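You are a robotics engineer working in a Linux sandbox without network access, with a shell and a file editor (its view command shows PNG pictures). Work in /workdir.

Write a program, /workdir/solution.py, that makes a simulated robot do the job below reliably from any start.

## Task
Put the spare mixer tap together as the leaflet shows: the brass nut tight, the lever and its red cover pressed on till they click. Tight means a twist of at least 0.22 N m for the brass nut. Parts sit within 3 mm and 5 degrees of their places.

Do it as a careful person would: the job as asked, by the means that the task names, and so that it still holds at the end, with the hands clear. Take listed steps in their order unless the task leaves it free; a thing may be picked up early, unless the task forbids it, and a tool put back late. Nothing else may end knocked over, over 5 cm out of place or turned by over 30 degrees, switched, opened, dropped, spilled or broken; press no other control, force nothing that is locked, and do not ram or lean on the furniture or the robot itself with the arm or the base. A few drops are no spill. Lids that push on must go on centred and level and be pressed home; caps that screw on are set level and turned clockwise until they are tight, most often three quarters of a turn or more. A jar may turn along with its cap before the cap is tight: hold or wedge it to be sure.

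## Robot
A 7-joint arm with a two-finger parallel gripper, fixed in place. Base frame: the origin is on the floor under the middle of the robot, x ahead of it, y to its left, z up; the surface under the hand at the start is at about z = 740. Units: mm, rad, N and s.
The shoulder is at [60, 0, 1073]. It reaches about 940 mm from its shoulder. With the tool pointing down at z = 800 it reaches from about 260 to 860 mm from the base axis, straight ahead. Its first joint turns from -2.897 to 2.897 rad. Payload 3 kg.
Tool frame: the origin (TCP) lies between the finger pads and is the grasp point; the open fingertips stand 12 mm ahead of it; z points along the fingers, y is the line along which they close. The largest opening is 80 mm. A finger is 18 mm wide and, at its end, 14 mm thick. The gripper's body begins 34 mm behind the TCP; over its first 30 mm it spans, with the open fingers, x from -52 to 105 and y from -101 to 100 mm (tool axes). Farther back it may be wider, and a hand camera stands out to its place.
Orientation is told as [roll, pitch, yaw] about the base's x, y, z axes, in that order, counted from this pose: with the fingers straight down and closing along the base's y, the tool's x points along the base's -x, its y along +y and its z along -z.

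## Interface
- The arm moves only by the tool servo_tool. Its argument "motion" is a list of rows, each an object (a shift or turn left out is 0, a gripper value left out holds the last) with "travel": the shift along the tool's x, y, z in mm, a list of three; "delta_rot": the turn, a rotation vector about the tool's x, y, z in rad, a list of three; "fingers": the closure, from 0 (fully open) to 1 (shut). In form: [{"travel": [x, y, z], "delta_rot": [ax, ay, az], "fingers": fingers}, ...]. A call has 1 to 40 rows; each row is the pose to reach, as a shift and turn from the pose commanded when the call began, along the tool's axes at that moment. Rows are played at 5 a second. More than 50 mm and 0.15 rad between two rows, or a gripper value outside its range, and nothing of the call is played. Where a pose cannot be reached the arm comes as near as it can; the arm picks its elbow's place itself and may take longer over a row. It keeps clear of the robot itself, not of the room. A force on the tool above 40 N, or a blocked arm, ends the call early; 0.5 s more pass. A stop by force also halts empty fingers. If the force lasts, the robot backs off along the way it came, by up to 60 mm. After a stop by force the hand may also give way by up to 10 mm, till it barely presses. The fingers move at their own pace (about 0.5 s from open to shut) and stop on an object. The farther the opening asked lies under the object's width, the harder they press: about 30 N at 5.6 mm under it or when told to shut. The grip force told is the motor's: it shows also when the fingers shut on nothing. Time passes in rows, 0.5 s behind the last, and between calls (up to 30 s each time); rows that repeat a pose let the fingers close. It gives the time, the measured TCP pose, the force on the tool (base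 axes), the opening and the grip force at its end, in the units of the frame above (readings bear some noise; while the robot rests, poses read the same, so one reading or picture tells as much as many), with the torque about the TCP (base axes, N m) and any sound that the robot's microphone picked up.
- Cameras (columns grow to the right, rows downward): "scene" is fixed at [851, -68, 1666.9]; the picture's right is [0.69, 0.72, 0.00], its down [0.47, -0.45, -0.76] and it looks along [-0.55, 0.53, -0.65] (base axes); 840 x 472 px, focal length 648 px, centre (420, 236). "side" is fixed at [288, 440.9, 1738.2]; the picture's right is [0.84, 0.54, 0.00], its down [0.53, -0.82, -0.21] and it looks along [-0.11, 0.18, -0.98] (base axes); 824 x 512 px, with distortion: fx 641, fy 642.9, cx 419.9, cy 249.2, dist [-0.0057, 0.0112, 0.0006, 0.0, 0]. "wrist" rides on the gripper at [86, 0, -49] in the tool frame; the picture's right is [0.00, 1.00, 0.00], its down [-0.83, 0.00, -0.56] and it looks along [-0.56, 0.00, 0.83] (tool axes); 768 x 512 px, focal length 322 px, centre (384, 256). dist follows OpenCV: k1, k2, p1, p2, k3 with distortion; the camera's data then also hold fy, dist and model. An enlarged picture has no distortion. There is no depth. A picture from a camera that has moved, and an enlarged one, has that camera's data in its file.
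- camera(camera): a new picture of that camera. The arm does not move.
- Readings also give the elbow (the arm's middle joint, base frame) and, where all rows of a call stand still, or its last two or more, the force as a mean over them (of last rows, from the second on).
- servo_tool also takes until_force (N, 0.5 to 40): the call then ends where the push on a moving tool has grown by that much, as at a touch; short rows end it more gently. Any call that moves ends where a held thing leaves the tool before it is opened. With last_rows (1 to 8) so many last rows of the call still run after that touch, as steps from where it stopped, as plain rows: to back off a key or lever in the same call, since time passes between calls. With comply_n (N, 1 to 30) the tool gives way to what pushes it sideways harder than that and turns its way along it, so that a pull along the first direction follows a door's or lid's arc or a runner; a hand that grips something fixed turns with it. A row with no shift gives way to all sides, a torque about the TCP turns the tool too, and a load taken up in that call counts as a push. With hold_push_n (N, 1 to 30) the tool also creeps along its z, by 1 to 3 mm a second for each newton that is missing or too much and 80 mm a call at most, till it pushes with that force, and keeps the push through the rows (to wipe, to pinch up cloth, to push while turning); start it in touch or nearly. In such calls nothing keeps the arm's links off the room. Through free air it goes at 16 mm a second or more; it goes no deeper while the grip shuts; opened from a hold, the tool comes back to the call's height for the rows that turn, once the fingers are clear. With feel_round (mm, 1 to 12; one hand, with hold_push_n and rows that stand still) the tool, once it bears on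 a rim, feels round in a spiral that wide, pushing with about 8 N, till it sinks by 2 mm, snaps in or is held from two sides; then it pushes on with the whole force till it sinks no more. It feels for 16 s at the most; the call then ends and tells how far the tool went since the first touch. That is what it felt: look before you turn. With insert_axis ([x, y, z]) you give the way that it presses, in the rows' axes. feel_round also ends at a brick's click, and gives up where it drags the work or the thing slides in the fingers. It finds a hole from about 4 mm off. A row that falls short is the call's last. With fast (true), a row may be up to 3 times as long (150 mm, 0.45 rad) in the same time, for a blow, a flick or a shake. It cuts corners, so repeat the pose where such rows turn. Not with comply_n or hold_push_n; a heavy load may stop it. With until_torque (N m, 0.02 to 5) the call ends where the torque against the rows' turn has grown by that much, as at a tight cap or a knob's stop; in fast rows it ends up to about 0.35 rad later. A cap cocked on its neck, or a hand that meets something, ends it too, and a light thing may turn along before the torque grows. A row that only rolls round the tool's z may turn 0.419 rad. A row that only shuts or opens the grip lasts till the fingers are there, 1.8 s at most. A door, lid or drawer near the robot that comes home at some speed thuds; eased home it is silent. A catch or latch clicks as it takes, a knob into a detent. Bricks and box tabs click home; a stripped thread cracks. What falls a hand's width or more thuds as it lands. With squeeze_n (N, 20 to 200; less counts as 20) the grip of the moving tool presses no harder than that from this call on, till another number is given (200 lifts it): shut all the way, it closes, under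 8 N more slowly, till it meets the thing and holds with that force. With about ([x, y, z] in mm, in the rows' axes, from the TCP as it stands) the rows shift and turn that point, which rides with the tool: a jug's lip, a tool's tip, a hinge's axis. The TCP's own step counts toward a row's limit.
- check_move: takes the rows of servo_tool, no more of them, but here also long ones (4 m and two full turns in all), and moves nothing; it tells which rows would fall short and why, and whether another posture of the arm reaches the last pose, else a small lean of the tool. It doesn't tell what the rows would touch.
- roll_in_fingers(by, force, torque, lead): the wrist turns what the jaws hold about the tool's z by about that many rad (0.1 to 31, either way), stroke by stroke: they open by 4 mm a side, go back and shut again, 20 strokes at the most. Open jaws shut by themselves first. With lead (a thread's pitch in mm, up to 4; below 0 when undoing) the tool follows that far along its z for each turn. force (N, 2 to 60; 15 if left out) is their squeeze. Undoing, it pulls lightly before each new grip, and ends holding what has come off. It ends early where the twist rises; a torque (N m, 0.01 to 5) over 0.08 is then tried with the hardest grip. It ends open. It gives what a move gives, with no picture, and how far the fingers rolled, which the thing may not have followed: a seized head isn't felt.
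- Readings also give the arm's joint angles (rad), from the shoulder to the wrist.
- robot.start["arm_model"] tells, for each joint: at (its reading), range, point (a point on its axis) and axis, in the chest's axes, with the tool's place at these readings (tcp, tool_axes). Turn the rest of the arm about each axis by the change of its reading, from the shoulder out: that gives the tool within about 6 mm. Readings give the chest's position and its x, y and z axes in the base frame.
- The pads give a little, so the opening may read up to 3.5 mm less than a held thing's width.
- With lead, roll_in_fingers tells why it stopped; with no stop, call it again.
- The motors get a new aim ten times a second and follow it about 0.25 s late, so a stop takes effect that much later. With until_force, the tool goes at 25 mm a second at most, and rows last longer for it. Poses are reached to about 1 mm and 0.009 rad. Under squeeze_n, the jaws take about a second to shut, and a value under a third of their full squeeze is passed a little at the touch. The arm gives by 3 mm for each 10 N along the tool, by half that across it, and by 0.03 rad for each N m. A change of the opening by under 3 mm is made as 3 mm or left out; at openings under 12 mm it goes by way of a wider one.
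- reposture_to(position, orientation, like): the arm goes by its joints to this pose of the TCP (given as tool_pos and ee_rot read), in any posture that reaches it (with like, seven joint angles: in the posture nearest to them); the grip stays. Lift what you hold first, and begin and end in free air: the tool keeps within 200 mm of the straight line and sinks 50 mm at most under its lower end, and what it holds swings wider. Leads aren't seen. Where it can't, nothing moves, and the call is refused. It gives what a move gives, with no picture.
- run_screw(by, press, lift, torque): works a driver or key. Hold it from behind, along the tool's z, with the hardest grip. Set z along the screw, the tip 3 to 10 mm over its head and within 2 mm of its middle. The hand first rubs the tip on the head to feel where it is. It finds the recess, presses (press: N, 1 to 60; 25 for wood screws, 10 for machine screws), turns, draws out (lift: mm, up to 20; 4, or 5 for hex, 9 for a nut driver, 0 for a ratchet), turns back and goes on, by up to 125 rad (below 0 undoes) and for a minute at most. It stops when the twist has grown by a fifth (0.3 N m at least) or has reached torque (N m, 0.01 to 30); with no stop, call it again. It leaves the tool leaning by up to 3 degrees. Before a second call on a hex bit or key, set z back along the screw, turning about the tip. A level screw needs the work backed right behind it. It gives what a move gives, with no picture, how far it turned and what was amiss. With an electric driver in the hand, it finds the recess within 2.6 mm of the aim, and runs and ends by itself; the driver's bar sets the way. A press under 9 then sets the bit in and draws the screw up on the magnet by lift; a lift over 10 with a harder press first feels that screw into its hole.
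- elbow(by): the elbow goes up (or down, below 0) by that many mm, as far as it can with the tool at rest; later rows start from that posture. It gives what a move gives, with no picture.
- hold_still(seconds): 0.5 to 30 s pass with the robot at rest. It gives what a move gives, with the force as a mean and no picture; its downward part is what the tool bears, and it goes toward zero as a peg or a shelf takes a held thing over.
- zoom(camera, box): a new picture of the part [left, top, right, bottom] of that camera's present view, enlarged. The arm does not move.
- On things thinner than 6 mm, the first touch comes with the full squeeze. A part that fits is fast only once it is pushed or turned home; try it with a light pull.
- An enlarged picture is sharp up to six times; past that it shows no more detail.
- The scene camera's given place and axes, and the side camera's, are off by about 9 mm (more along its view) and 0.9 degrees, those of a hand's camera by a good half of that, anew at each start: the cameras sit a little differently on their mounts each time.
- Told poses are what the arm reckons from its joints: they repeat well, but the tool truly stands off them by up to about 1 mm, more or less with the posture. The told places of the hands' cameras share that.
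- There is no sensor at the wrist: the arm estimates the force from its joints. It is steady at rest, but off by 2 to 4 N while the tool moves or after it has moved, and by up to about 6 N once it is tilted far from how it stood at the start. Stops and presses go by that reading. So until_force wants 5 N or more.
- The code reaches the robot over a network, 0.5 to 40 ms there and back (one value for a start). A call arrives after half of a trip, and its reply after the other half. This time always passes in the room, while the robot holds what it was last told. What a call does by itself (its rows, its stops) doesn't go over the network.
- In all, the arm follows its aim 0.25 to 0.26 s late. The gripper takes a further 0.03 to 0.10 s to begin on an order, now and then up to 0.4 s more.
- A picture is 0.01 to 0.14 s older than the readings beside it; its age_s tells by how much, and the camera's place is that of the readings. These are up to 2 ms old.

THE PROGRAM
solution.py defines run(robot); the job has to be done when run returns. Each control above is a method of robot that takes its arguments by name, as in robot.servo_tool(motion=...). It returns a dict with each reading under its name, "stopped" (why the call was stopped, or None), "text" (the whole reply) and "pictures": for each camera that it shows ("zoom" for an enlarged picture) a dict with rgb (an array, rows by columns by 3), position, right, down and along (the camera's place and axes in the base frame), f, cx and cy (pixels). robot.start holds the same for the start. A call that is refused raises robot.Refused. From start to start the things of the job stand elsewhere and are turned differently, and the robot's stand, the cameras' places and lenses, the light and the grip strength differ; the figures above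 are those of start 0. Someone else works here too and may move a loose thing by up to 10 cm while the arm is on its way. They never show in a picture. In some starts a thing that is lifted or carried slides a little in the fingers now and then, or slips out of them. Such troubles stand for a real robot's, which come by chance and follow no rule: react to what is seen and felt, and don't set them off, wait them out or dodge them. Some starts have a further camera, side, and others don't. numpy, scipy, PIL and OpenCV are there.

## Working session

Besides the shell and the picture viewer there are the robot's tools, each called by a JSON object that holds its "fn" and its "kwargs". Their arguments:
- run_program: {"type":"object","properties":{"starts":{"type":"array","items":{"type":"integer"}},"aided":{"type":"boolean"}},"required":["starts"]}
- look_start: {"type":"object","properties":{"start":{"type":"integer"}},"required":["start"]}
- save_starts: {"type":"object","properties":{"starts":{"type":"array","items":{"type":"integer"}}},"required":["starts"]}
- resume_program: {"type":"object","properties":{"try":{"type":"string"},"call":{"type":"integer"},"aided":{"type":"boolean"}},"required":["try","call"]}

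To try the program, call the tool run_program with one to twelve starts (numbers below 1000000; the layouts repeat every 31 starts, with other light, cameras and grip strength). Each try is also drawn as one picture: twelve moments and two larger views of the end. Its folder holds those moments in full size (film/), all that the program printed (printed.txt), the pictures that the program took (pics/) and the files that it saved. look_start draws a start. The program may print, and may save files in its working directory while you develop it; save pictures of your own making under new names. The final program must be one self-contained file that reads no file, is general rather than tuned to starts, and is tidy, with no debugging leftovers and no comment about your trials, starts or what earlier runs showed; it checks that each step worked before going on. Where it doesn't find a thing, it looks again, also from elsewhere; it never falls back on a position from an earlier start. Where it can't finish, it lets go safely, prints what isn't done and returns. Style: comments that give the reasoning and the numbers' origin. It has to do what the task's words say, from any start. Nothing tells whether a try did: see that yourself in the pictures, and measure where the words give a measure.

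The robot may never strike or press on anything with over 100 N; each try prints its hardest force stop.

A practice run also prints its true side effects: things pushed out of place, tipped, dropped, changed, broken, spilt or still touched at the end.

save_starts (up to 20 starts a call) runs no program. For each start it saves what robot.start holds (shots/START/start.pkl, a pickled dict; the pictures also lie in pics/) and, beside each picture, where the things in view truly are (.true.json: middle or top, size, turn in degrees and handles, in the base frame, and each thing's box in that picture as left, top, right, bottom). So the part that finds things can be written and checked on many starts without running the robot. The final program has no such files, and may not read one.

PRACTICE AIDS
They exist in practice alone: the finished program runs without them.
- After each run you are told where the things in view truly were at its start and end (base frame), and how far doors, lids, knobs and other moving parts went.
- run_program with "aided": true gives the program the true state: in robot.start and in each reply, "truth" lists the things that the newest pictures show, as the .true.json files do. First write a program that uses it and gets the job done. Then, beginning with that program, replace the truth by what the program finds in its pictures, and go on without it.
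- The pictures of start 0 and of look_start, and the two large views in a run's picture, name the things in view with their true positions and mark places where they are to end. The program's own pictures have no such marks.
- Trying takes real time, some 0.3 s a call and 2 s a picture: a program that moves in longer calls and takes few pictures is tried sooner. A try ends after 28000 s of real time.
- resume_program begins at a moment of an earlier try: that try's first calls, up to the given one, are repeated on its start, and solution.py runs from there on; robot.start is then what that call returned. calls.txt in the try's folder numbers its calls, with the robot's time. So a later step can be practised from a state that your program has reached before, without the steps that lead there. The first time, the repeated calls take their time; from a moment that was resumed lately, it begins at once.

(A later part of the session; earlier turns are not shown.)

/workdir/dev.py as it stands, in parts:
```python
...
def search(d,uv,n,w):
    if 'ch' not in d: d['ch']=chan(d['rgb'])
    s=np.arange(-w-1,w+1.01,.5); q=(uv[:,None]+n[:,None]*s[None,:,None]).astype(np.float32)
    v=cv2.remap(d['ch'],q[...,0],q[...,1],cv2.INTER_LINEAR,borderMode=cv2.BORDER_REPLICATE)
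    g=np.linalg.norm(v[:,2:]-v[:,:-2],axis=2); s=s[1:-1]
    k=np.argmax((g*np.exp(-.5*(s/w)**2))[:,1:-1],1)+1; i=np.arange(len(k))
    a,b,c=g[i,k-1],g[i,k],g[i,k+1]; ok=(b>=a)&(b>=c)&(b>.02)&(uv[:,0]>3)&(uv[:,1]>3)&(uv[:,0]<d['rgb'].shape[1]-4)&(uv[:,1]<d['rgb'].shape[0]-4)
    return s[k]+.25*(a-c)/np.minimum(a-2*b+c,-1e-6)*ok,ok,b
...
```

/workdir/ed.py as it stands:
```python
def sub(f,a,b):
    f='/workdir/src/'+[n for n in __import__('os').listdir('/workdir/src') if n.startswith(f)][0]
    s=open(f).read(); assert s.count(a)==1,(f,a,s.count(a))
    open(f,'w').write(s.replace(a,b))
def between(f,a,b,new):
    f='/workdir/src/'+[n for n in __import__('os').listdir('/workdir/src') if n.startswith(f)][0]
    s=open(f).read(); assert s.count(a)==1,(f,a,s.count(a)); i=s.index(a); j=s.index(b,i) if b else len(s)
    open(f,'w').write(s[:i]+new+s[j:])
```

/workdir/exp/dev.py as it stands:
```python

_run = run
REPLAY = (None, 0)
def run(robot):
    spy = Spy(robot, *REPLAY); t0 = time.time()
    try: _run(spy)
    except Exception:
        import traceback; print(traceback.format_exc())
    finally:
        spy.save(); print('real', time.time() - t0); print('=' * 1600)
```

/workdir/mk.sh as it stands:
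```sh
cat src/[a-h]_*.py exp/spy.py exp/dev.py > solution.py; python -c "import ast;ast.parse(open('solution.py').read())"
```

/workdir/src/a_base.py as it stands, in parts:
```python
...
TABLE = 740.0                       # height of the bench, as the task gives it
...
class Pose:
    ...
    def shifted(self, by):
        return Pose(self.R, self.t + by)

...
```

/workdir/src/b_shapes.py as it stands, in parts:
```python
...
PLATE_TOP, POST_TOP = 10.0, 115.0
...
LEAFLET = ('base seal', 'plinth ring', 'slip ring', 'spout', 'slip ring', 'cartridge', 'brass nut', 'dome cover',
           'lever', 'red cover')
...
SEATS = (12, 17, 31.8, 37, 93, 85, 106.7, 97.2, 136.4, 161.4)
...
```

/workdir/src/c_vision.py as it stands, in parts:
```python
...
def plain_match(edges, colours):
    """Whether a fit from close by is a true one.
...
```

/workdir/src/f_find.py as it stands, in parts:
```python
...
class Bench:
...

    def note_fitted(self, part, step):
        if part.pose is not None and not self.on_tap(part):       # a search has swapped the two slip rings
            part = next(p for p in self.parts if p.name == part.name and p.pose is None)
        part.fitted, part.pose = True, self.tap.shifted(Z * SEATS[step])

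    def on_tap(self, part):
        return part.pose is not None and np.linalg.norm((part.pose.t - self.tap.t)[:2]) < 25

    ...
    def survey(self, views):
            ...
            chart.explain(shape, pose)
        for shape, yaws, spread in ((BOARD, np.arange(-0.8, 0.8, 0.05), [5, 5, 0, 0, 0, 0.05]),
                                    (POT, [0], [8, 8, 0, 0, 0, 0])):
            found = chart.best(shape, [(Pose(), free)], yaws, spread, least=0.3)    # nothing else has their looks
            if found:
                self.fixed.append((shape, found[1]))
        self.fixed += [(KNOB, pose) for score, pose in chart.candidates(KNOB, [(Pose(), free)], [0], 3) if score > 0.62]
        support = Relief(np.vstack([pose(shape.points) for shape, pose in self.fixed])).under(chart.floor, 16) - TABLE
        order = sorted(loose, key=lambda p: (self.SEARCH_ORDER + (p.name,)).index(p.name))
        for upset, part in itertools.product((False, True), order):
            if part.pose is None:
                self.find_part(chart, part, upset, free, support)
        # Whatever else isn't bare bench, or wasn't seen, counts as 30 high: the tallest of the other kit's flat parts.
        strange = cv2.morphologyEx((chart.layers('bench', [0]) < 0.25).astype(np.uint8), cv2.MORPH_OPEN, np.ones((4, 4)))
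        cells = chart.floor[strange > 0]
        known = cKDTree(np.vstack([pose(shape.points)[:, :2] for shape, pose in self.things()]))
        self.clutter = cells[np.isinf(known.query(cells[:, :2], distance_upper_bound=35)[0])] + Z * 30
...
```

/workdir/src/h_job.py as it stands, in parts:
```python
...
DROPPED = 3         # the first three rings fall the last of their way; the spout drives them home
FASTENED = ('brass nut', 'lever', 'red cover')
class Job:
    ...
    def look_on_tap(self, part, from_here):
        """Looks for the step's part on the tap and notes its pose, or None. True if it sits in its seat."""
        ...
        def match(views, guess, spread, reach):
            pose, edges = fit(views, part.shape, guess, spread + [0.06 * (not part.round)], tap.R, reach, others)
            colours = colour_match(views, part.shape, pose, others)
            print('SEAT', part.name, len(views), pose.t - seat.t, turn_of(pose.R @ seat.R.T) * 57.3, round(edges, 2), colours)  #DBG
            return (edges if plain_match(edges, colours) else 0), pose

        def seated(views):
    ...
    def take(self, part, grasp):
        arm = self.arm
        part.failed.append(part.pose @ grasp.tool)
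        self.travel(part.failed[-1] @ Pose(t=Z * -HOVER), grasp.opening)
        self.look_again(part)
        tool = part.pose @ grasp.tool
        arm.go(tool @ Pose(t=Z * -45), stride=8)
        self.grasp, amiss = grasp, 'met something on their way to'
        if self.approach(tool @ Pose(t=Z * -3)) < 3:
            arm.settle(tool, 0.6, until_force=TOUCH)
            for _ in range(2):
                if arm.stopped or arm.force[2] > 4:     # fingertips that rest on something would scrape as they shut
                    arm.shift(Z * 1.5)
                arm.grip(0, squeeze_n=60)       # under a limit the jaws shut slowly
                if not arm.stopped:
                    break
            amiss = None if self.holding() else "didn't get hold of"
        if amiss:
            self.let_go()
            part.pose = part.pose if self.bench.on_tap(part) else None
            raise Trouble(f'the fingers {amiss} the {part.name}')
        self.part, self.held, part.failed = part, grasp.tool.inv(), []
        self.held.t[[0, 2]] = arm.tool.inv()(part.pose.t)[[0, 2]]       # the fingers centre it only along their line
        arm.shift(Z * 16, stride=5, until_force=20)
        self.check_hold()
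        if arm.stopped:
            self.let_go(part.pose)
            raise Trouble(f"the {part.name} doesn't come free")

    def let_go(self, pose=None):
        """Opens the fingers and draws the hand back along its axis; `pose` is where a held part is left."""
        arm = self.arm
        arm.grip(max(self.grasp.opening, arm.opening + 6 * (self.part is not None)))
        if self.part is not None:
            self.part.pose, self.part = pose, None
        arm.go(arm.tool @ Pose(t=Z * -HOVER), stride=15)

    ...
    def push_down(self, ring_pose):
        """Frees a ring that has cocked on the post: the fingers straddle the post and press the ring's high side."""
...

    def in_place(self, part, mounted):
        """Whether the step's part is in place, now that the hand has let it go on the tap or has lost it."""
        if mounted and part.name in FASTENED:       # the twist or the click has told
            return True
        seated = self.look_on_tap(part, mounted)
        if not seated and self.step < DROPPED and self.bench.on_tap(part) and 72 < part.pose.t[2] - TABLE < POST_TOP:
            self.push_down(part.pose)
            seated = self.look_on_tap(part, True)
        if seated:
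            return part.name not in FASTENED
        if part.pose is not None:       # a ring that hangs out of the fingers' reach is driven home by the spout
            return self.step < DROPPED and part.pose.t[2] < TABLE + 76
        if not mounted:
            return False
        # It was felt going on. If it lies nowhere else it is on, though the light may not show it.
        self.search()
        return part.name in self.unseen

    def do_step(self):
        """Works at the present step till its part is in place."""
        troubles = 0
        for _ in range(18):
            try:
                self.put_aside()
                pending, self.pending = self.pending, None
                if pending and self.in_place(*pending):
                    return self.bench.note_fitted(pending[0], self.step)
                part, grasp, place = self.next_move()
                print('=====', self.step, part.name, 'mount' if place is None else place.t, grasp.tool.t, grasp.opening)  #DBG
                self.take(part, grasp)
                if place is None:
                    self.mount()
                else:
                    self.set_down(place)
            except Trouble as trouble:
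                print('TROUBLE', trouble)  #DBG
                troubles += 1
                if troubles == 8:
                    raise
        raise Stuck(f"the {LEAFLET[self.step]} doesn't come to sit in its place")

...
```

```bash
cd /workdir; ls runs/023_start5; nproc; grep -n "^\s*\[11[0-9]\]\|SEAT slip\|HELD slip\|AGAIN slip" runs/023_start5/printed.txt | cut -c1-170 | head -20; for r in 45 5; do grep -B6 "left the tool" runs/023_start$r/printed.txt | grep "^  \[" | cut -c1-140; echo; done
```

```text
calls.txt
film
film.png
log.pkl
pics
printed.txt
solution.py
2
227:AGAIN slip ring [ 26.92 655.02 760.07] [0.62 0.38 0.07] [-0.  0. -0.] 0.92 0.6644702553749084
234:  [110] t248.4 3 squeeze_n=60 [28.1 654.6 769.9] [0.0 -0.005 1.578] F[3.3 -1.2 -0.8] T[0.17 0.52 0.15] w54.9/42.9 
235:  [111] t250.0 7 until_force=20 [28.1 654.3 785.6] [0.0 -0.005 1.578] F[0.7 0.9 0.1] T[0.0 0.12 -0.13] w0.0/29.9 stopped in row 6: the held thing left the tool; the c
238:  [112] t251.5 3  [28.1 654.3 785.6] [0.0 -0.007 1.578] F[0.7 0.8 -0.2] T[0.01 0.13 -0.14] w72.0/0.1 
239:  [113] t253.6 8  [28.0 654.1 845.7] [0.0 -0.007 1.578] F[0.1 0.4 0.4] T[0.01 0.01 -0.03] w72.0/0.1 
241:  [114] t257.7 18  [230.0 617.8 943.0] [0.0 0.002 0.405] F[0.7 0.0 -0.1] T[-0.04 0.03 -0.03] w80.1/0.0 
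243:  [115] pic
244:  [116] t261.9 18  [229.8 618.0 943.3] [-0.003 0.0 2.204] F[1.6 -0.5 -0.3] T[0.19 0.17 -0.09] w80.1/0.1 
246:  [117] pic
247:SEAT slip ring 2 [-0.03 -0.15 -3.25] [ 0.13 -0.17 -0.  ] 0.71 0.08954448252916336
249:  [118] t267.8 21  [297.2 708.9 819.2] [-0.002 -0.003 -2.557] F[-0.9 -0.3 -0.8] T[0.24 -0.1 0.04] w59.1/0.1 
251:  [119] pic
403:AGAIN slip ring [ 17.71 744.88 759.98] [ 0.83  1.13 -0.02] [-0.  0. -0.] 0.92 0.6409451961517334
418:HELD slip ring [ 0.35 -0.17  0.11] [-0.2   0.39  0.  ] 0.77
439:SEAT slip ring 1 [-0.43 -0.27 -2.86] [ 0.22 -0.55  0.  ] 0.72 0.21383064985275269
446:SEAT slip ring 2 [-0.28  0.21 -3.04] [-0.42 -0.74  0.  ] 0.73 0.12418000400066376
  [50] t97.1 2 until_force=6.0 [733.0 -128.8 754.6] [0.002 -0.003 -0.119] F[0.1 -0.3 0.0] T[0.17 0.03 0.14] w74.3/0.0 
  [51] t98.4 3 squeeze_n=60 [732.9 -128.8 754.5] [0.002 -0.003 -0.119] F[0.0 -0.6 -0.1] T[0.21 0.03 0.13] w57.8/44.6 
  [52] t100.4 7 until_force=20 [733.0 -128.6 770.4] [0.002 -0.003 -0.119] F[0.5 -1.3 -2.1] T[0.3 -0.13 -0.09] w57.8/44.6 
  [53] t101.9 15  [733.2 -128.6 857.5] [0.006 -0.005 -0.119] F[0.7 -0.7 -0.6] T[0.14 0.11 -0.06] w0.0/32.0 stopped in row 4: the held thing 

  [46] t108.9 2 until_force=6.0 [430.8 748.5 755.8] [0.0 0.398 -2.609] F[2.6 0.7 -0.4] T[0.09 0.3 -0.11] w75.0/0.1 
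  [47] t110.2 3 squeeze_n=60 [430.8 748.5 755.7] [0.0 0.398 -2.609] F[2.6 1.5 0.1] T[0.0 0.33 -0.13] w57.3/42.9 
  [48] t112.1 7 until_force=20 [431.3 748.8 772.1] [0.0 0.398 -2.609] F[1.7 0.8 -1.4] T[0.11 0.3 0.01] w57.3/43.0 
  [49] t114.0 22  [447.0 702.1 835.0] [-0.003 0.4 -2.653] F[1.7 -0.6 -0.9] T[0.16 0.36 0.16] w0.0/30.5 stopped in row 8: the held thing left
  [108] t246.2 12 until_force=6.0 [28.2 654.8 772.7] [0.004 0.007 1.578] F[0.9 1.0 -1.3] T[-0.03 0.14 -0.02] w71.7/0.1 
  [109] t247.2 2 until_force=6.0 [28.1 654.5 769.9] [0.0 -0.005 1.578] F[3.2 -1.3 -0.8] T[0.19 0.51 0.15] w71.7/0.2 
  [110] t248.4 3 squeeze_n=60 [28.1 654.6 769.9] [0.0 -0.005 1.578] F[3.3 -1.2 -0.8] T[0.17 0.52 0.15] w54.9/42.9 
  [111] t250.0 7 until_force=20 [28.1 654.3 785.6] [0.0 -0.005 1.578] F[0.7 0.9 0.1] T[0.0 0.12 -0.13] w0.0/29.9 stopped in row 6: the held 
  [136] t301.7 2 until_force=6.0 [287.8 785.4 755.7] [-0.004 -0.266 1.188] F[1.5 1.5 -2.2] T[0.15 0.13 0.02] w65.4/0.0 
  [137] t303.5 3 squeeze_n=60 [287.8 785.3 755.6] [-0.004 -0.266 1.188] F[1.2 1.1 -1.1] T[0.25 0.09 -0.02] w48.6/43.5 
  [138] t305.4 7 until_force=20 [288.0 785.5 771.2] [-0.004 -0.266 1.188] F[0.4 -1.6 -1.7] T[0.33 0.11 0.06] w48.6/43.4 
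  [139] t306.6 32  [287.8 786.3 851.5] [-0.004 -0.272 1.189] F[1.0 -0.6 0.0] T[0.09 0.1 -0.08] w38.7/0.2 stopped in row 4: the held thing le
```

```bash
cd /workdir; cat > /tmp/e.py <<'E'
import sys; sys.path.insert(0,'/workdir')
from ed import *
between('f','    def note_fitted(','    def on_tap(','')
sub('f','''key=lambda p: (self.SEARCH_ORDER + (p.name,)).index(p.name))''','''key=lambda p: ((self.SEARCH_ORDER + (p.name,)).index(p.name), p.lost))''')
sub('h','''            return (edges if plain_match(edges, colours) else 0), pose
''','''            sunk = pose.t[2] < seat.t[2] - 2.2        # then the edges are those of the part below
            return (edges if plain_match(edges, colours) and not sunk else 0), pose
''')
between('h','    def in_place(','    def do_step(','''    def in_place(self, part, mounted):
        """Whether the step's part is in place, now that the hand has let it go on the tap or has lost it there."""
        if mounted and part.name in FASTENED:       # the twist or the click has told
            return True
        seated = self.look_on_tap(part, mounted)
        shown = part.pose
        if mounted != (shown is not None):
            # It was only felt going on, or it is only seen there. It counts as on if it lies nowhere else.
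            part.pose = None
            self.search()
            if part.pose is not None:
                return False
            self.unseen.remove(part.name)
            part.pose, seated = shown, seated or mounted
        if not seated and self.step < DROPPED and self.bench.on_tap(part) and 72 < part.pose.t[2] - TABLE < POST_TOP:
            self.push_down(part.pose)
            seated = self.look_on_tap(part, True)
            if part.pose is None:
                return True
        if seated:
            return part.name not in FASTENED
        # A ring that hangs out of the fingers' reach is driven home by the spout.
        return self.step < DROPPED and part.pose is not None and part.pose.t[2] < TABLE + 76

''')
sub('h','''                    return self.bench.note_fitted(pending[0], self.step)
''','''                    pending[0].fitted, pending[0].pose = True, self.bench.tap.shifted(Z * SEATS[self.step])
                    return
''')
sub('h','''        self.let_go()
        if part.name == LEAFLET[self.step]:
            self.pending = part, False
''','''        if part.name == LEAFLET[self.step] and np.linalg.norm((arm.tool.t - self.bench.tap.t)[:2]) < 90:
            self.pending = part, False
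        self.let_go()
''')
E
python /tmp/e.py; sed -i "s/'=' \* 1600/'=' * 2500/" exp/dev.py; sh mk.sh
```

```text
(no output)
```

{"fn": "run_program", "kwargs": {"starts": [5,93,94,95,96,97,98,99,100,101,102,103]}}

```text
start 5: the program ran to its end; ended at 720 s after 339 calls; force stops 0; side effects: none; picture: runs/024_start5/film.png
truly, at the start (base frame, mm): base seal middle [38.0, 566.0, 762.0], turned 6.0 degrees; plinth ring middle [431.0, 748.0, 747.0], turned 177.0 degrees; slip ring middle [28.0, 655.0, 762.0], turned 6.0 degrees; swivel spout middle [232.0, 473.0, 771.0], turned 171.0 degrees; slip ring middle [19.0, 745.0, 762.0], turned 6.0 degrees; tap cartridge middle [518.0, 614.0, 774.0], turned -94.0 degrees; dome cover middle [448.0, 587.0, 758.0], turned -81.0 degrees; brass nut middle [287.0, 784.0, 748.0], turned 81.0 degrees; spare tap lever middle [262.0, 704.0, 758.0], turned 11.0 degrees; screw cover middle [372.0, 705.0, 746.0], turned 15.0 degrees; rail knob middle [-205.0, 578.0, 752.0], turned 0.0 degrees; rail knob middle [-145.0, 578.0, 752.0], turned 0.0 degrees
truly, at the end (base frame, mm): base seal middle [229.0, 618.0, 754.0], turned -18.0 degrees; plinth ring middle [230.0, 618.0, 764.0], turned -169.0 degrees; slip ring middle [230.0, 618.0, 774.0], turned -9.0 degrees; swivel spout middle [156.0, 617.0, 819.0], turned 0.0 degrees; slip ring middle [229.0, 618.0, 835.0], turned -9.0 degrees; tap cartridge middle [230.0, 618.0, 859.0], turned -72.0 degrees; dome cover middle [230.0, 618.0, 856.0], turned -70.0 degrees; brass nut middle [230.0, 618.0, 855.0], turned 0.0 degrees; spare tap lever middle [193.0, 617.0, 895.0], turned 2.0 degrees; screw cover middle [230.0, 618.0, 908.0], turned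 22.0 degrees; tap leaflet middle [230.0, 937.0, 873.0], turned 0.0 degrees; tap parts board middle [-16.0, 651.0, 766.0], turned 6.0 degrees
==================================================================================================================================================================================================================================================================================================================================================================================================================================================================================================================================================================================================================================================================================================================================================================================================================================================================================================================================================================================================================================================================================================================================================================================================================================================================================================================================================================================================================================================================================================================================================================================================================================================================================================================================================================================================================================================================================================================================================================================================================================================================================================================================================================================================================================================================================================================================================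=================================================================================================================================================================================================================================================

start 93: the program ran to its end; ended at 127 s after 72 calls; force stops 0; side effects: none; picture: runs/024_start93/film.png
truly, at the start (base frame, mm): base seal middle [57.0, 570.0, 762.0], turned 3.0 degrees; plinth ring middle [447.0, 564.0, 747.0], turned 13.0 degrees; slip ring middle [52.0, 660.0, 762.0], turned 3.0 degrees; swivel spout middle [202.0, 659.0, 775.0], turned 82.0 degrees; slip ring middle [47.0, 750.0, 762.0], turned 3.0 degrees; tap cartridge middle [468.0, 688.0, 774.0], turned -149.0 degrees; dome cover middle [375.0, 662.0, 758.0], turned -22.0 degrees; brass nut middle [212.0, 482.0, 748.0], turned -83.0 degrees; spare tap lever middle [368.0, 798.0, 758.0], turned 177.0 degrees; screw cover middle [343.0, 595.0, 746.0], turned -159.0 degrees; rail knob middle [-145.0, 578.0, 752.0], turned 0.0 degrees; rail knob middle [-205.0, 578.0, 752.0], turned 0.0 degrees; cutlery pot middle [-175.0, 673.0, 787.0], turned 0.0 degrees
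truly, at the end (base frame, mm): base seal middle [57.0, 570.0, 762.0], turned 3.0 degrees; plinth ring middle [447.0, 564.0, 747.0], turned 13.0 degrees; slip ring middle [52.0, 660.0, 762.0], turned 3.0 degrees; swivel spout middle [202.0, 659.0, 775.0], turned 82.0 degrees; slip ring middle [47.0, 750.0, 762.0], turned 3.0 degrees; tap cartridge middle [468.0, 688.0, 774.0], turned -149.0 degrees; dome cover middle [375.0, 662.0, 758.0], turned -22.0 degrees; brass nut middle [212.0, 482.0, 748.0], turned -83.0 degrees; spare tap lever middle [368.0, 798.0, 758.0], turned 177.0 degrees; screw cover middle [343.0, 595.0, 746.0], turned -159.0 degrees; cutlery pot middle [-175.0, 673.0, 787.0], turned 0.0 degrees; rail knob middle [-145.0, 578.0, 752.0], turned 0.0 degrees; rail knob middle [-205.0, 578.0, 752.0], turned 0.0 degrees; tap parts board middle [7.0, 658.0, 766.0], turned 3.0 degrees; rack base middle [-410.0, 623.0, 755.0], turned 0.0 degrees; cloth rail middle [-335.0, 758.0, 747.0], turned 0.0 degrees
====================================================================================================================================================================================================================================================================================================================================================================================================================================================================================================================================================================================================================================================================================================================================================================================================================================================================================================================================================================================================================================================================================================================================================================================================================================================================================================================================================================================================================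===============================================================================================================================================================================================================================================================================================================================================================================================================================================================================================================================================================================================================================================================================================================================================================================================================================================================================================================================================================================================================================================================================================================================================================================

start 94: the program ran to its end; ended at 624 s after 306 calls; force stops 0; side effects: none; picture: runs/024_start94/film.png
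truly, at the start (base frame, mm): base seal middle [25.0, 580.0, 762.0], turned 5.0 degrees; plinth ring middle [135.0, 499.0, 747.0], turned -152.0 degrees; slip ring middle [17.0, 670.0, 762.0], turned 5.0 degrees; swivel spout middle [-140.0, 532.0, 760.0], turned 121.0 degrees; slip ring middle [9.0, 759.0, 762.0], turned 5.0 degrees; tap cartridge middle [433.0, 586.0, 774.0], turned 60.0 degrees; dome cover middle [276.0, 703.0, 758.0], turned 78.0 degrees; brass nut middle [158.0, 723.0, 748.0], turned -100.0 degrees; spare tap lever middle [405.0, 734.0, 758.0], turned -143.0 degrees; screw cover middle [230.0, 783.0, 746.0], turned 113.0 degrees
truly, at the end (base frame, mm): base seal middle [180.0, 618.0, 754.0], turned -23.0 degrees; plinth ring middle [179.0, 618.0, 764.0], turned -156.0 degrees; slip ring middle [180.0, 618.0, 774.0], turned -14.0 degrees; swivel spout middle [106.0, 618.0, 819.0], turned 0.0 degrees; slip ring middle [180.0, 618.0, 835.0], turned -13.0 degrees; tap cartridge middle [180.0, 618.0, 859.0], turned 78.0 degrees; dome cover middle [180.0, 618.0, 856.0], turned 82.0 degrees; brass nut middle [180.0, 618.0, 855.0], turned -128.0 degrees; spare tap lever middle [142.0, 618.0, 895.0], turned 1.0 degrees; screw cover middle [180.0, 618.0, 908.0], turned 117.0 degrees; tap parts board middle [-28.0, 666.0, 766.0], turned 5.0 degrees; tap leaflet middle [195.0, 934.0, 873.0], turned 0.0 degrees
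================================================================================================================================================================================================================================================================================================================================================================================================================================================================================================================================================================================================================================================================================================================================================================================================================================================================================================================================================================================================================================================================================================================================================================================================================================================================================================================================================================================================================================================================================================================================================================================================================================================================================================================================================================================================================================================================================================================================================================================================================================================================================================================================================================================================================================================================================================================================================================================================================================================================================================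===================================================================================================

start 95: the program ran to its end; ended at 686 s after 357 calls; force stops 0; side effects: none; picture: runs/024_start95/film.png
truly, at the start (base frame, mm): base seal middle [38.0, 625.0, 762.0], turned 19.0 degrees; plinth ring middle [166.0, 794.0, 747.0], turned 112.0 degrees; slip ring middle [10.0, 710.0, 762.0], turned 19.0 degrees; swivel spout middle [-131.0, 570.0, 760.0], turned 125.0 degrees; slip ring middle [-19.0, 795.0, 762.0], turned 19.0 degrees; tap cartridge middle [336.0, 553.0, 774.0], turned 68.0 degrees; dome cover middle [435.0, 620.0, 758.0], turned 8.0 degrees; brass nut middle [152.0, 561.0, 748.0], turned -114.0 degrees; spare tap lever middle [427.0, 729.0, 758.0], turned -125.0 degrees; screw cover middle [321.0, 739.0, 746.0], turned 76.0 degrees
truly, at the end (base frame, mm): base seal middle [180.0, 668.0, 755.0], turned 0.0 degrees; plinth ring middle [180.0, 668.0, 764.0], turned 110.0 degrees; slip ring middle [181.0, 668.0, 774.0], turned 8.0 degrees; swivel spout middle [106.0, 668.0, 819.0], turned 0.0 degrees; slip ring middle [179.0, 668.0, 835.0], turned 1.0 degrees; tap cartridge middle [180.0, 668.0, 859.0], turned 87.0 degrees; dome cover middle [180.0, 668.0, 856.0], turned 27.0 degrees; brass nut middle [180.0, 668.0, 855.0], turned -139.0 degrees; spare tap lever middle [143.0, 668.0, 895.0], turned 1.0 degrees; screw cover middle [180.0, 668.0, 908.0], turned 57.0 degrees; tap parts board middle [-33.0, 696.0, 766.0], turned 19.0 degrees; tap leaflet middle [273.0, 979.0, 873.0], turned -2.0 degrees
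================================================================================================================================================================================================================================================================================================================================================================================================================================================================================================================================================================================================================================================================================================================================================================================================================================================================================================================================================================================================================================================================================================================================================================================================================================================================================================================================================================================================================================================================================================================================================================================================================================================================================================================================================================================================================================================================================================================================================================================================================================================================================================================================================================================================================================================================================================================================================================================================================================================================================================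===================================================================================================

start 96: the program ran to its end; ended at 545 s after 276 calls; force stops 0; side effects: none; picture: runs/024_start96/film.png
truly, at the start (base frame, mm): base seal middle [478.0, 79.0, 762.0], turned -102.0 degrees; plinth ring middle [659.0, -356.0, 747.0], turned 169.0 degrees; slip ring middle [566.0, 61.0, 762.0], turned -102.0 degrees; swivel spout middle [568.0, 152.0, 797.0], turned 168.0 degrees; slip ring middle [654.0, 42.0, 762.0], turned -102.0 degrees; tap cartridge middle [414.0, -131.0, 774.0], turned -37.0 degrees; dome cover middle [508.0, -83.0, 758.0], turned 38.0 degrees; brass nut middle [591.0, -271.0, 748.0], turned -61.0 degrees; spare tap lever middle [441.0, -343.0, 758.0], turned -101.0 degrees; screw cover middle [535.0, -207.0, 746.0], turned -78.0 degrees
truly, at the end (base frame, mm): base seal middle [619.0, -129.0, 755.0], turned 180.0 degrees; plinth ring middle [618.0, -129.0, 764.0], turned -174.0 degrees; slip ring middle [618.0, -130.0, 835.0], turned -121.0 degrees; swivel spout middle [618.0, -56.0, 819.0], turned -90.0 degrees; slip ring middle [618.0, -130.0, 774.0], turned 126.0 degrees; tap cartridge middle [618.0, -130.0, 859.0], turned -29.0 degrees; dome cover middle [618.0, -130.0, 856.0], turned 32.0 degrees; brass nut middle [618.0, -130.0, 855.0], turned -52.0 degrees; spare tap lever middle [618.0, -92.0, 895.0], turned -89.0 degrees; screw cover middle [618.0, -130.0, 908.0], turned -69.0 degrees; tap leaflet middle [908.0, -137.0, 873.0], turned -85.0 degrees; tap parts board middle [574.0, 105.0, 766.0], turned -102.0 degrees
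================================================================================================================================================================================================================================================================================================================================================================================================================================================================================================================================================================================================================================================================================================================================================================================================================================================================================================================================================================================================================================================================================================================================================================================================================================================================================================================================================================================================================================================================================================================================================================================================================================================================================================================================================================================================================================================================================================================================================================================================================================================================================================================================================================================================================================================================================================================================================================================================================================================================================================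===================================================================================================

start 97: the program ran to its end; ended at 821 s after 377 calls; force stops 0; side effects: none; picture: runs/024_start97/film.png
truly, at the start (base frame, mm): base seal middle [544.0, 182.0, 762.0], turned -78.0 degrees; plinth ring middle [834.0, -87.0, 747.0], turned -158.0 degrees; slip ring middle [632.0, 201.0, 762.0], turned -78.0 degrees; swivel spout middle [467.0, 160.0, 771.0], turned 98.0 degrees; slip ring middle [720.0, 220.0, 762.0], turned -78.0 degrees; tap cartridge middle [782.0, -188.0, 774.0], turned 177.0 degrees; dome cover middle [556.0, -71.0, 758.0], turned 58.0 degrees; brass nut middle [783.0, 21.0, 748.0], turned 63.0 degrees; spare tap lever middle [686.0, -209.0, 758.0], turned 60.0 degrees; screw cover middle [483.0, -172.0, 746.0], turned -74.0 degrees
truly, at the end (base frame, mm): base seal middle [668.0, 20.0, 754.0], turned -92.0 degrees; plinth ring middle [668.0, 20.0, 764.0], turned -164.0 degrees; slip ring middle [668.0, 20.0, 774.0], turned -32.0 degrees; swivel spout middle [669.0, 94.0, 819.0], turned -91.0 degrees; slip ring middle [668.0, 21.0, 835.0], turned -176.0 degrees; tap cartridge middle [668.0, 21.0, 859.0], turned -166.0 degrees; dome cover middle [668.0, 21.0, 856.0], turned 67.0 degrees; brass nut middle [668.0, 20.0, 855.0], turned 8.0 degrees; spare tap lever middle [664.0, 58.0, 895.0], turned -85.0 degrees; screw cover middle [668.0, 21.0, 908.0], turned -49.0 degrees; tap leaflet middle [987.0, 20.0, 873.0], turned -90.0 degrees; tap parts board middle [622.0, 245.0, 766.0], turned -78.0 degrees
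================================================================================================================================================================================================================================================================================================================================================================================================================================================================================================================================================================================================================================================================================================================================================================================================================================================================================================================================================================================================================================================================================================================================================================================================================================================================================================================================================================================================================================================================================================================================================================================================================================================================================================================================================================================================================================================================================================================================================================================================================================================================================================================================================================================================================================================================================================================================================================================================================================================================================================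===================================================================================================

start 98: the program ran to its end; ended at 611 s after 301 calls; force stops 0; side effects: none; picture: runs/024_start98/film.png
truly, at the start (base frame, mm): base seal middle [38.0, 566.0, 762.0], turned 6.0 degrees; plinth ring middle [431.0, 748.0, 747.0], turned 177.0 degrees; slip ring middle [28.0, 655.0, 762.0], turned 6.0 degrees; swivel spout middle [232.0, 473.0, 771.0], turned 171.0 degrees; slip ring middle [19.0, 745.0, 762.0], turned 6.0 degrees; tap cartridge middle [518.0, 614.0, 774.0], turned -94.0 degrees; dome cover middle [448.0, 587.0, 758.0], turned -81.0 degrees; brass nut middle [287.0, 784.0, 748.0], turned 81.0 degrees; spare tap lever middle [262.0, 704.0, 758.0], turned 11.0 degrees; screw cover middle [372.0, 705.0, 746.0], turned 15.0 degrees; tap parts board middle [-16.0, 651.0, 766.0], turned 6.0 degrees; rail knob middle [-145.0, 578.0, 752.0], turned 0.0 degrees; cutlery pot middle [-175.0, 673.0, 787.0], turned 0.0 degrees; rail knob middle [-205.0, 578.0, 752.0], turned 0.0 degrees
truly, at the end (base frame, mm): base seal middle [229.0, 618.0, 754.0], turned 0.0 degrees; plinth ring middle [230.0, 617.0, 764.0], turned -176.0 degrees; slip ring middle [231.0, 618.0, 774.0], turned -10.0 degrees; swivel spout middle [156.0, 618.0, 819.0], turned 0.0 degrees; slip ring middle [230.0, 618.0, 835.0], turned -8.0 degrees; tap cartridge middle [230.0, 618.0, 859.0], turned -72.0 degrees; dome cover middle [230.0, 618.0, 856.0], turned -67.0 degrees; brass nut middle [230.0, 618.0, 855.0], turned -9.0 degrees; spare tap lever middle [192.0, 617.0, 895.0], turned 1.0 degrees; screw cover middle [230.0, 618.0, 908.0], turned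 22.0 degrees; tap leaflet middle [230.0, 937.0, 873.0], turned 0.0 degrees; tap parts board middle [-16.0, 651.0, 766.0], turned 6.0 degrees
==================================================================================================================================================================================================================================================================================================================================================================================================================================================================================================================================================================================================================================================================================================================================================================================================================================================================================================================================================================================================================================================================================================================================================================================================================================================================================================================================================================================================================================================================================================================================================================================================================================================================================================================================================================================================================================================================================================================================================================================================================================================================================================================================================================================================================================================================================================================================================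=================================================================================================================================================================================================================================================

start 99: the program ran to its end; ended at 1864 s after 799 calls; force stops 0; side effects: none; picture: runs/024_start99/film.png
truly, at the start (base frame, mm): base seal middle [83.0, 575.0, 762.0], turned -4.0 degrees; plinth ring middle [306.0, 482.0, 747.0], turned -133.0 degrees; slip ring middle [89.0, 665.0, 762.0], turned -4.0 degrees; swivel spout middle [296.0, 476.0, 771.0], turned 172.0 degrees; slip ring middle [96.0, 754.0, 762.0], turned -4.0 degrees; tap cartridge middle [416.0, 721.0, 774.0], turned 47.0 degrees; dome cover middle [329.0, 371.0, 758.0], turned 129.0 degrees; brass nut middle [213.0, 727.0, 748.0], turned -105.0 degrees; spare tap lever middle [435.0, 588.0, 758.0], turned 7.0 degrees; screw cover middle [526.0, 713.0, 746.0], turned 141.0 degrees
truly, at the end (base frame, mm): base seal middle [230.0, 618.0, 754.0], turned -20.0 degrees; plinth ring middle [230.0, 618.0, 764.0], turned 107.0 degrees; slip ring middle [231.0, 618.0, 774.0], turned -20.0 degrees; swivel spout middle [156.0, 618.0, 819.0], turned 0.0 degrees; slip ring middle [230.0, 618.0, 835.0], turned -19.0 degrees; tap cartridge middle [230.0, 618.0, 859.0], turned 62.0 degrees; dome cover middle [230.0, 618.0, 856.0], turned 151.0 degrees; brass nut middle [230.0, 618.0, 855.0], turned 76.0 degrees; spare tap lever middle [192.0, 617.0, 895.0], turned 1.0 degrees; screw cover middle [346.0, 439.0, 746.0], turned -134.0 degrees
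================================================================================================================================================================================================================================================================================================================================================================================================================================================================================================================================================================================================================================================================================================================================================================================================================================================================================================================================================================================================================================================================================================================================================================================================================================================================================================================================================================================================================================================================================================================================================================================================================================================================================================================================================================================================================================================================================================================================================================================================================================================================================================================================================================================================================================================================================================================================================================================================================================================================================================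===================================================================================================

start 100: the program ran to its end; ended at 569 s after 292 calls; force stops 0; side effects: none; picture: runs/024_start100/film.png
truly, at the start (base frame, mm): base seal middle [310.0, 495.0, 762.0], turned -32.0 degrees; plinth ring middle [724.0, 373.0, 747.0], turned 129.0 degrees; slip ring middle [358.0, 571.0, 762.0], turned -32.0 degrees; swivel spout middle [246.0, 581.0, 786.0], turned 76.0 degrees; slip ring middle [406.0, 647.0, 762.0], turned -32.0 degrees; tap cartridge middle [562.0, 193.0, 774.0], turned -18.0 degrees; dome cover middle [650.0, 454.0, 758.0], turned -67.0 degrees; brass nut middle [580.0, 565.0, 748.0], turned 67.0 degrees; spare tap lever middle [568.0, 352.0, 758.0], turned 116.0 degrees; screw cover middle [772.0, 465.0, 746.0], turned 113.0 degrees
truly, at the end (base frame, mm): base seal middle [458.0, 486.0, 754.0], turned -128.0 degrees; plinth ring middle [458.0, 487.0, 764.0], turned 152.0 degrees; slip ring middle [459.0, 486.0, 774.0], turned -165.0 degrees; swivel spout middle [406.0, 539.0, 819.0], turned -45.0 degrees; slip ring middle [458.0, 487.0, 835.0], turned 161.0 degrees; tap cartridge middle [458.0, 487.0, 859.0], turned 9.0 degrees; dome cover middle [458.0, 487.0, 856.0], turned -54.0 degrees; brass nut middle [458.0, 486.0, 855.0], turned 37.0 degrees; spare tap lever middle [431.0, 513.0, 895.0], turned -45.0 degrees; screw cover middle [458.0, 487.0, 908.0], turned 130.0 degrees; tap parts board middle [320.0, 595.0, 766.0], turned -32.0 degrees; tap leaflet middle [684.0, 712.0, 873.0], turned -45.0 degrees
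================================================================================================================================================================================================================================================================================================================================================================================================================================================================================================================================================================================================================================================================================================================================================================================================================================================================================================================================================================================================================================================================================================================================================================================================================================================================================================================================================================================================================================================================================================================================================================================================================================================================================================================================================================================================================================================================================================================================================================================================================================================================================================================================================================================================================================================================================================================================================================================================================================================================================================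===================================================================================================

start 101: the program ran to its end; ended at 522 s after 267 calls; force stops 0; side effects: none; picture: runs/024_start101/film.png
truly, at the start (base frame, mm): base seal middle [57.0, 564.0, 762.0], turned 7.0 degrees; plinth ring middle [188.0, 516.0, 747.0], turned -81.0 degrees; slip ring middle [46.0, 654.0, 762.0], turned 7.0 degrees; swivel spout middle [-120.0, 689.0, 773.0], turned -85.0 degrees; slip ring middle [35.0, 743.0, 762.0], turned 7.0 degrees; tap cartridge middle [389.0, 628.0, 774.0], turned 129.0 degrees; dome cover middle [386.0, 530.0, 758.0], turned -126.0 degrees; brass nut middle [302.0, 733.0, 748.0], turned -108.0 degrees; spare tap lever middle [270.0, 534.0, 758.0], turned 92.0 degrees; screw cover middle [292.0, 795.0, 746.0], turned 94.0 degrees; tap parts board middle [1.0, 648.0, 766.0], turned 7.0 degrees
truly, at the end (base frame, mm): base seal middle [180.0, 668.0, 755.0], turned 14.0 degrees; plinth ring middle [180.0, 668.0, 764.0], turned -76.0 degrees; slip ring middle [180.0, 668.0, 774.0], turned 27.0 degrees; swivel spout middle [106.0, 668.0, 819.0], turned 0.0 degrees; slip ring middle [180.0, 668.0, 835.0], turned -177.0 degrees; tap cartridge middle [180.0, 668.0, 859.0], turned 149.0 degrees; dome cover middle [180.0, 668.0, 856.0], turned -107.0 degrees; brass nut middle [180.0, 668.0, 855.0], turned -127.0 degrees; spare tap lever middle [142.0, 668.0, 895.0], turned 0.0 degrees; screw cover middle [180.0, 668.0, 908.0], turned 99.0 degrees; tap parts board middle [1.0, 648.0, 766.0], turned 7.0 degrees; tap leaflet middle [118.0, 952.0, 873.0], turned 1.0 degrees
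================================================================================================================================================================================================================================================================================================================================================================================================================================================================================================================================================================================================================================================================================================================================================================================================================================================================================================================================================================================================================================================================================================================================================================================================================================================================================================================================================================================================================================================================================================================================================================================================================================================================================================================================================================================================================================================================================================================================================================================================================================================================================================================================================================================================================================================================================================================================================================================================================================================================================================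===================================================================================================

start 102: the program ran to its end; ended at 613 s after 300 calls; force stops 0; side effects: none; picture: runs/024_start102/film.png
truly, at the start (base frame, mm): base seal middle [26.0, 540.0, 762.0], turned -7.0 degrees; plinth ring middle [355.0, 762.0, 747.0], turned 138.0 degrees; slip ring middle [37.0, 629.0, 762.0], turned -7.0 degrees; swivel spout middle [-54.0, 624.0, 797.0], turned -97.0 degrees; slip ring middle [48.0, 719.0, 762.0], turned -7.0 degrees; tap cartridge middle [147.0, 704.0, 774.0], turned -174.0 degrees; dome cover middle [258.0, 765.0, 758.0], turned -64.0 degrees; brass nut middle [200.0, 472.0, 748.0], turned -168.0 degrees; spare tap lever middle [459.0, 633.0, 758.0], turned 97.0 degrees; screw cover middle [540.0, 727.0, 746.0], turned -26.0 degrees; tap parts board middle [-8.0, 635.0, 766.0], turned -7.0 degrees; rail knob middle [-145.0, 578.0, 752.0], turned 0.0 degrees; rail knob middle [-205.0, 578.0, 752.0], turned 0.0 degrees; cutlery pot middle [-175.0, 673.0, 787.0], turned 0.0 degrees
truly, at the end (base frame, mm): base seal middle [231.0, 618.0, 754.0], turned -111.0 degrees; plinth ring middle [230.0, 618.0, 764.0], turned 145.0 degrees; slip ring middle [231.0, 618.0, 774.0], turned -105.0 degrees; swivel spout middle [156.0, 618.0, 819.0], turned 0.0 degrees; slip ring middle [230.0, 618.0, 835.0], turned -75.0 degrees; tap cartridge middle [230.0, 618.0, 859.0], turned -9.0 degrees; dome cover middle [230.0, 618.0, 856.0], turned -94.0 degrees; brass nut middle [230.0, 618.0, 855.0], turned 171.0 degrees; spare tap lever middle [192.0, 617.0, 895.0], turned 0.0 degrees; screw cover middle [230.0, 618.0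, 908.0], turned -33.0 degrees; tap leaflet middle [230.0, 937.0, 873.0], turned 0.0 degrees; tap parts board middle [-8.0, 635.0, 766.0], turned -7.0 degrees
=================================================================================================================================================================================================================================================================================================================================================================================================================================================================================================================================================================================================================================================================================================================================================================================================================================================================================================================================================================================================================================================================================================================================================================================================================================================================================================================================================================================================================================================================================================================================================================================================================================================================================================================================================================================================================================================================================================================================================================================================================================================================================================================================================================================================================================================================================================================================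==================================================================================================================================================================================================================================================================

start 103: the program ran to its end; ended at 1870 s after 824 calls; force stops 0; side effects: none; picture: runs/024_start103/film.png
truly, at the start (base frame, mm): base seal middle [97.0, 583.0, 762.0], turned -9.0 degrees; plinth ring middle [479.0, 673.0, 747.0], turned 3.0 degrees; slip ring middle [110.0, 672.0, 762.0], turned -9.0 degrees; swivel spout middle [-19.0, 625.0, 779.0], turned 74.0 degrees; slip ring middle [123.0, 761.0, 762.0], turned -9.0 degrees; tap cartridge middle [274.0, 832.0, 774.0], turned -85.0 degrees; dome cover middle [382.0, 734.0, 758.0], turned -157.0 degrees; brass nut middle [601.0, 562.0, 748.0], turned -6.0 degrees; spare tap lever middle [255.0, 539.0, 758.0], turned -43.0 degrees; screw cover middle [201.0, 837.0, 746.0], turned -63.0 degrees; rail knob middle [-95.0, 628.0, 752.0], turned 0.0 degrees; rail knob middle [-155.0, 628.0, 752.0], turned 0.0 degrees; cutlery pot middle [-125.0, 723.0, 787.0], turned 0.0 degrees
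truly, at the end (base frame, mm): base seal middle [281.0, 668.0, 754.0], turned -22.0 degrees; plinth ring middle [280.0, 668.0, 764.0], turned 15.0 degrees; slip ring middle [281.0, 668.0, 774.0], turned -64.0 degrees; swivel spout middle [206.0, 668.0, 819.0], turned 0.0 degrees; slip ring middle [280.0, 668.0, 835.0], turned 168.0 degrees; tap cartridge middle [280.0, 668.0, 859.0], turned 177.0 degrees; dome cover middle [280.0, 668.0, 856.0], turned -156.0 degrees; brass nut middle [280.0, 668.0, 855.0], turned 1.0 degrees; spare tap lever middle [243.0, 667.0, 895.0], turned 1.0 degrees; screw cover middle [313.0, 476.0, 749.0], turned 99.0 degrees
======================================================================================================================================================================================================================================================================================================================================================================================================================================================================================================================================================================================================================================================================================================================================================================================================================================================================================================================================================================================================================================================================================================================================================================================================================================================================================================================================================================================================================================================================================================================================================================================================================================================================================================================================================================================================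=============================================================================================================================================================================================================================================================================================================================================================================================================================================================================================================================================================================================================================================================================================================================================================================================
```

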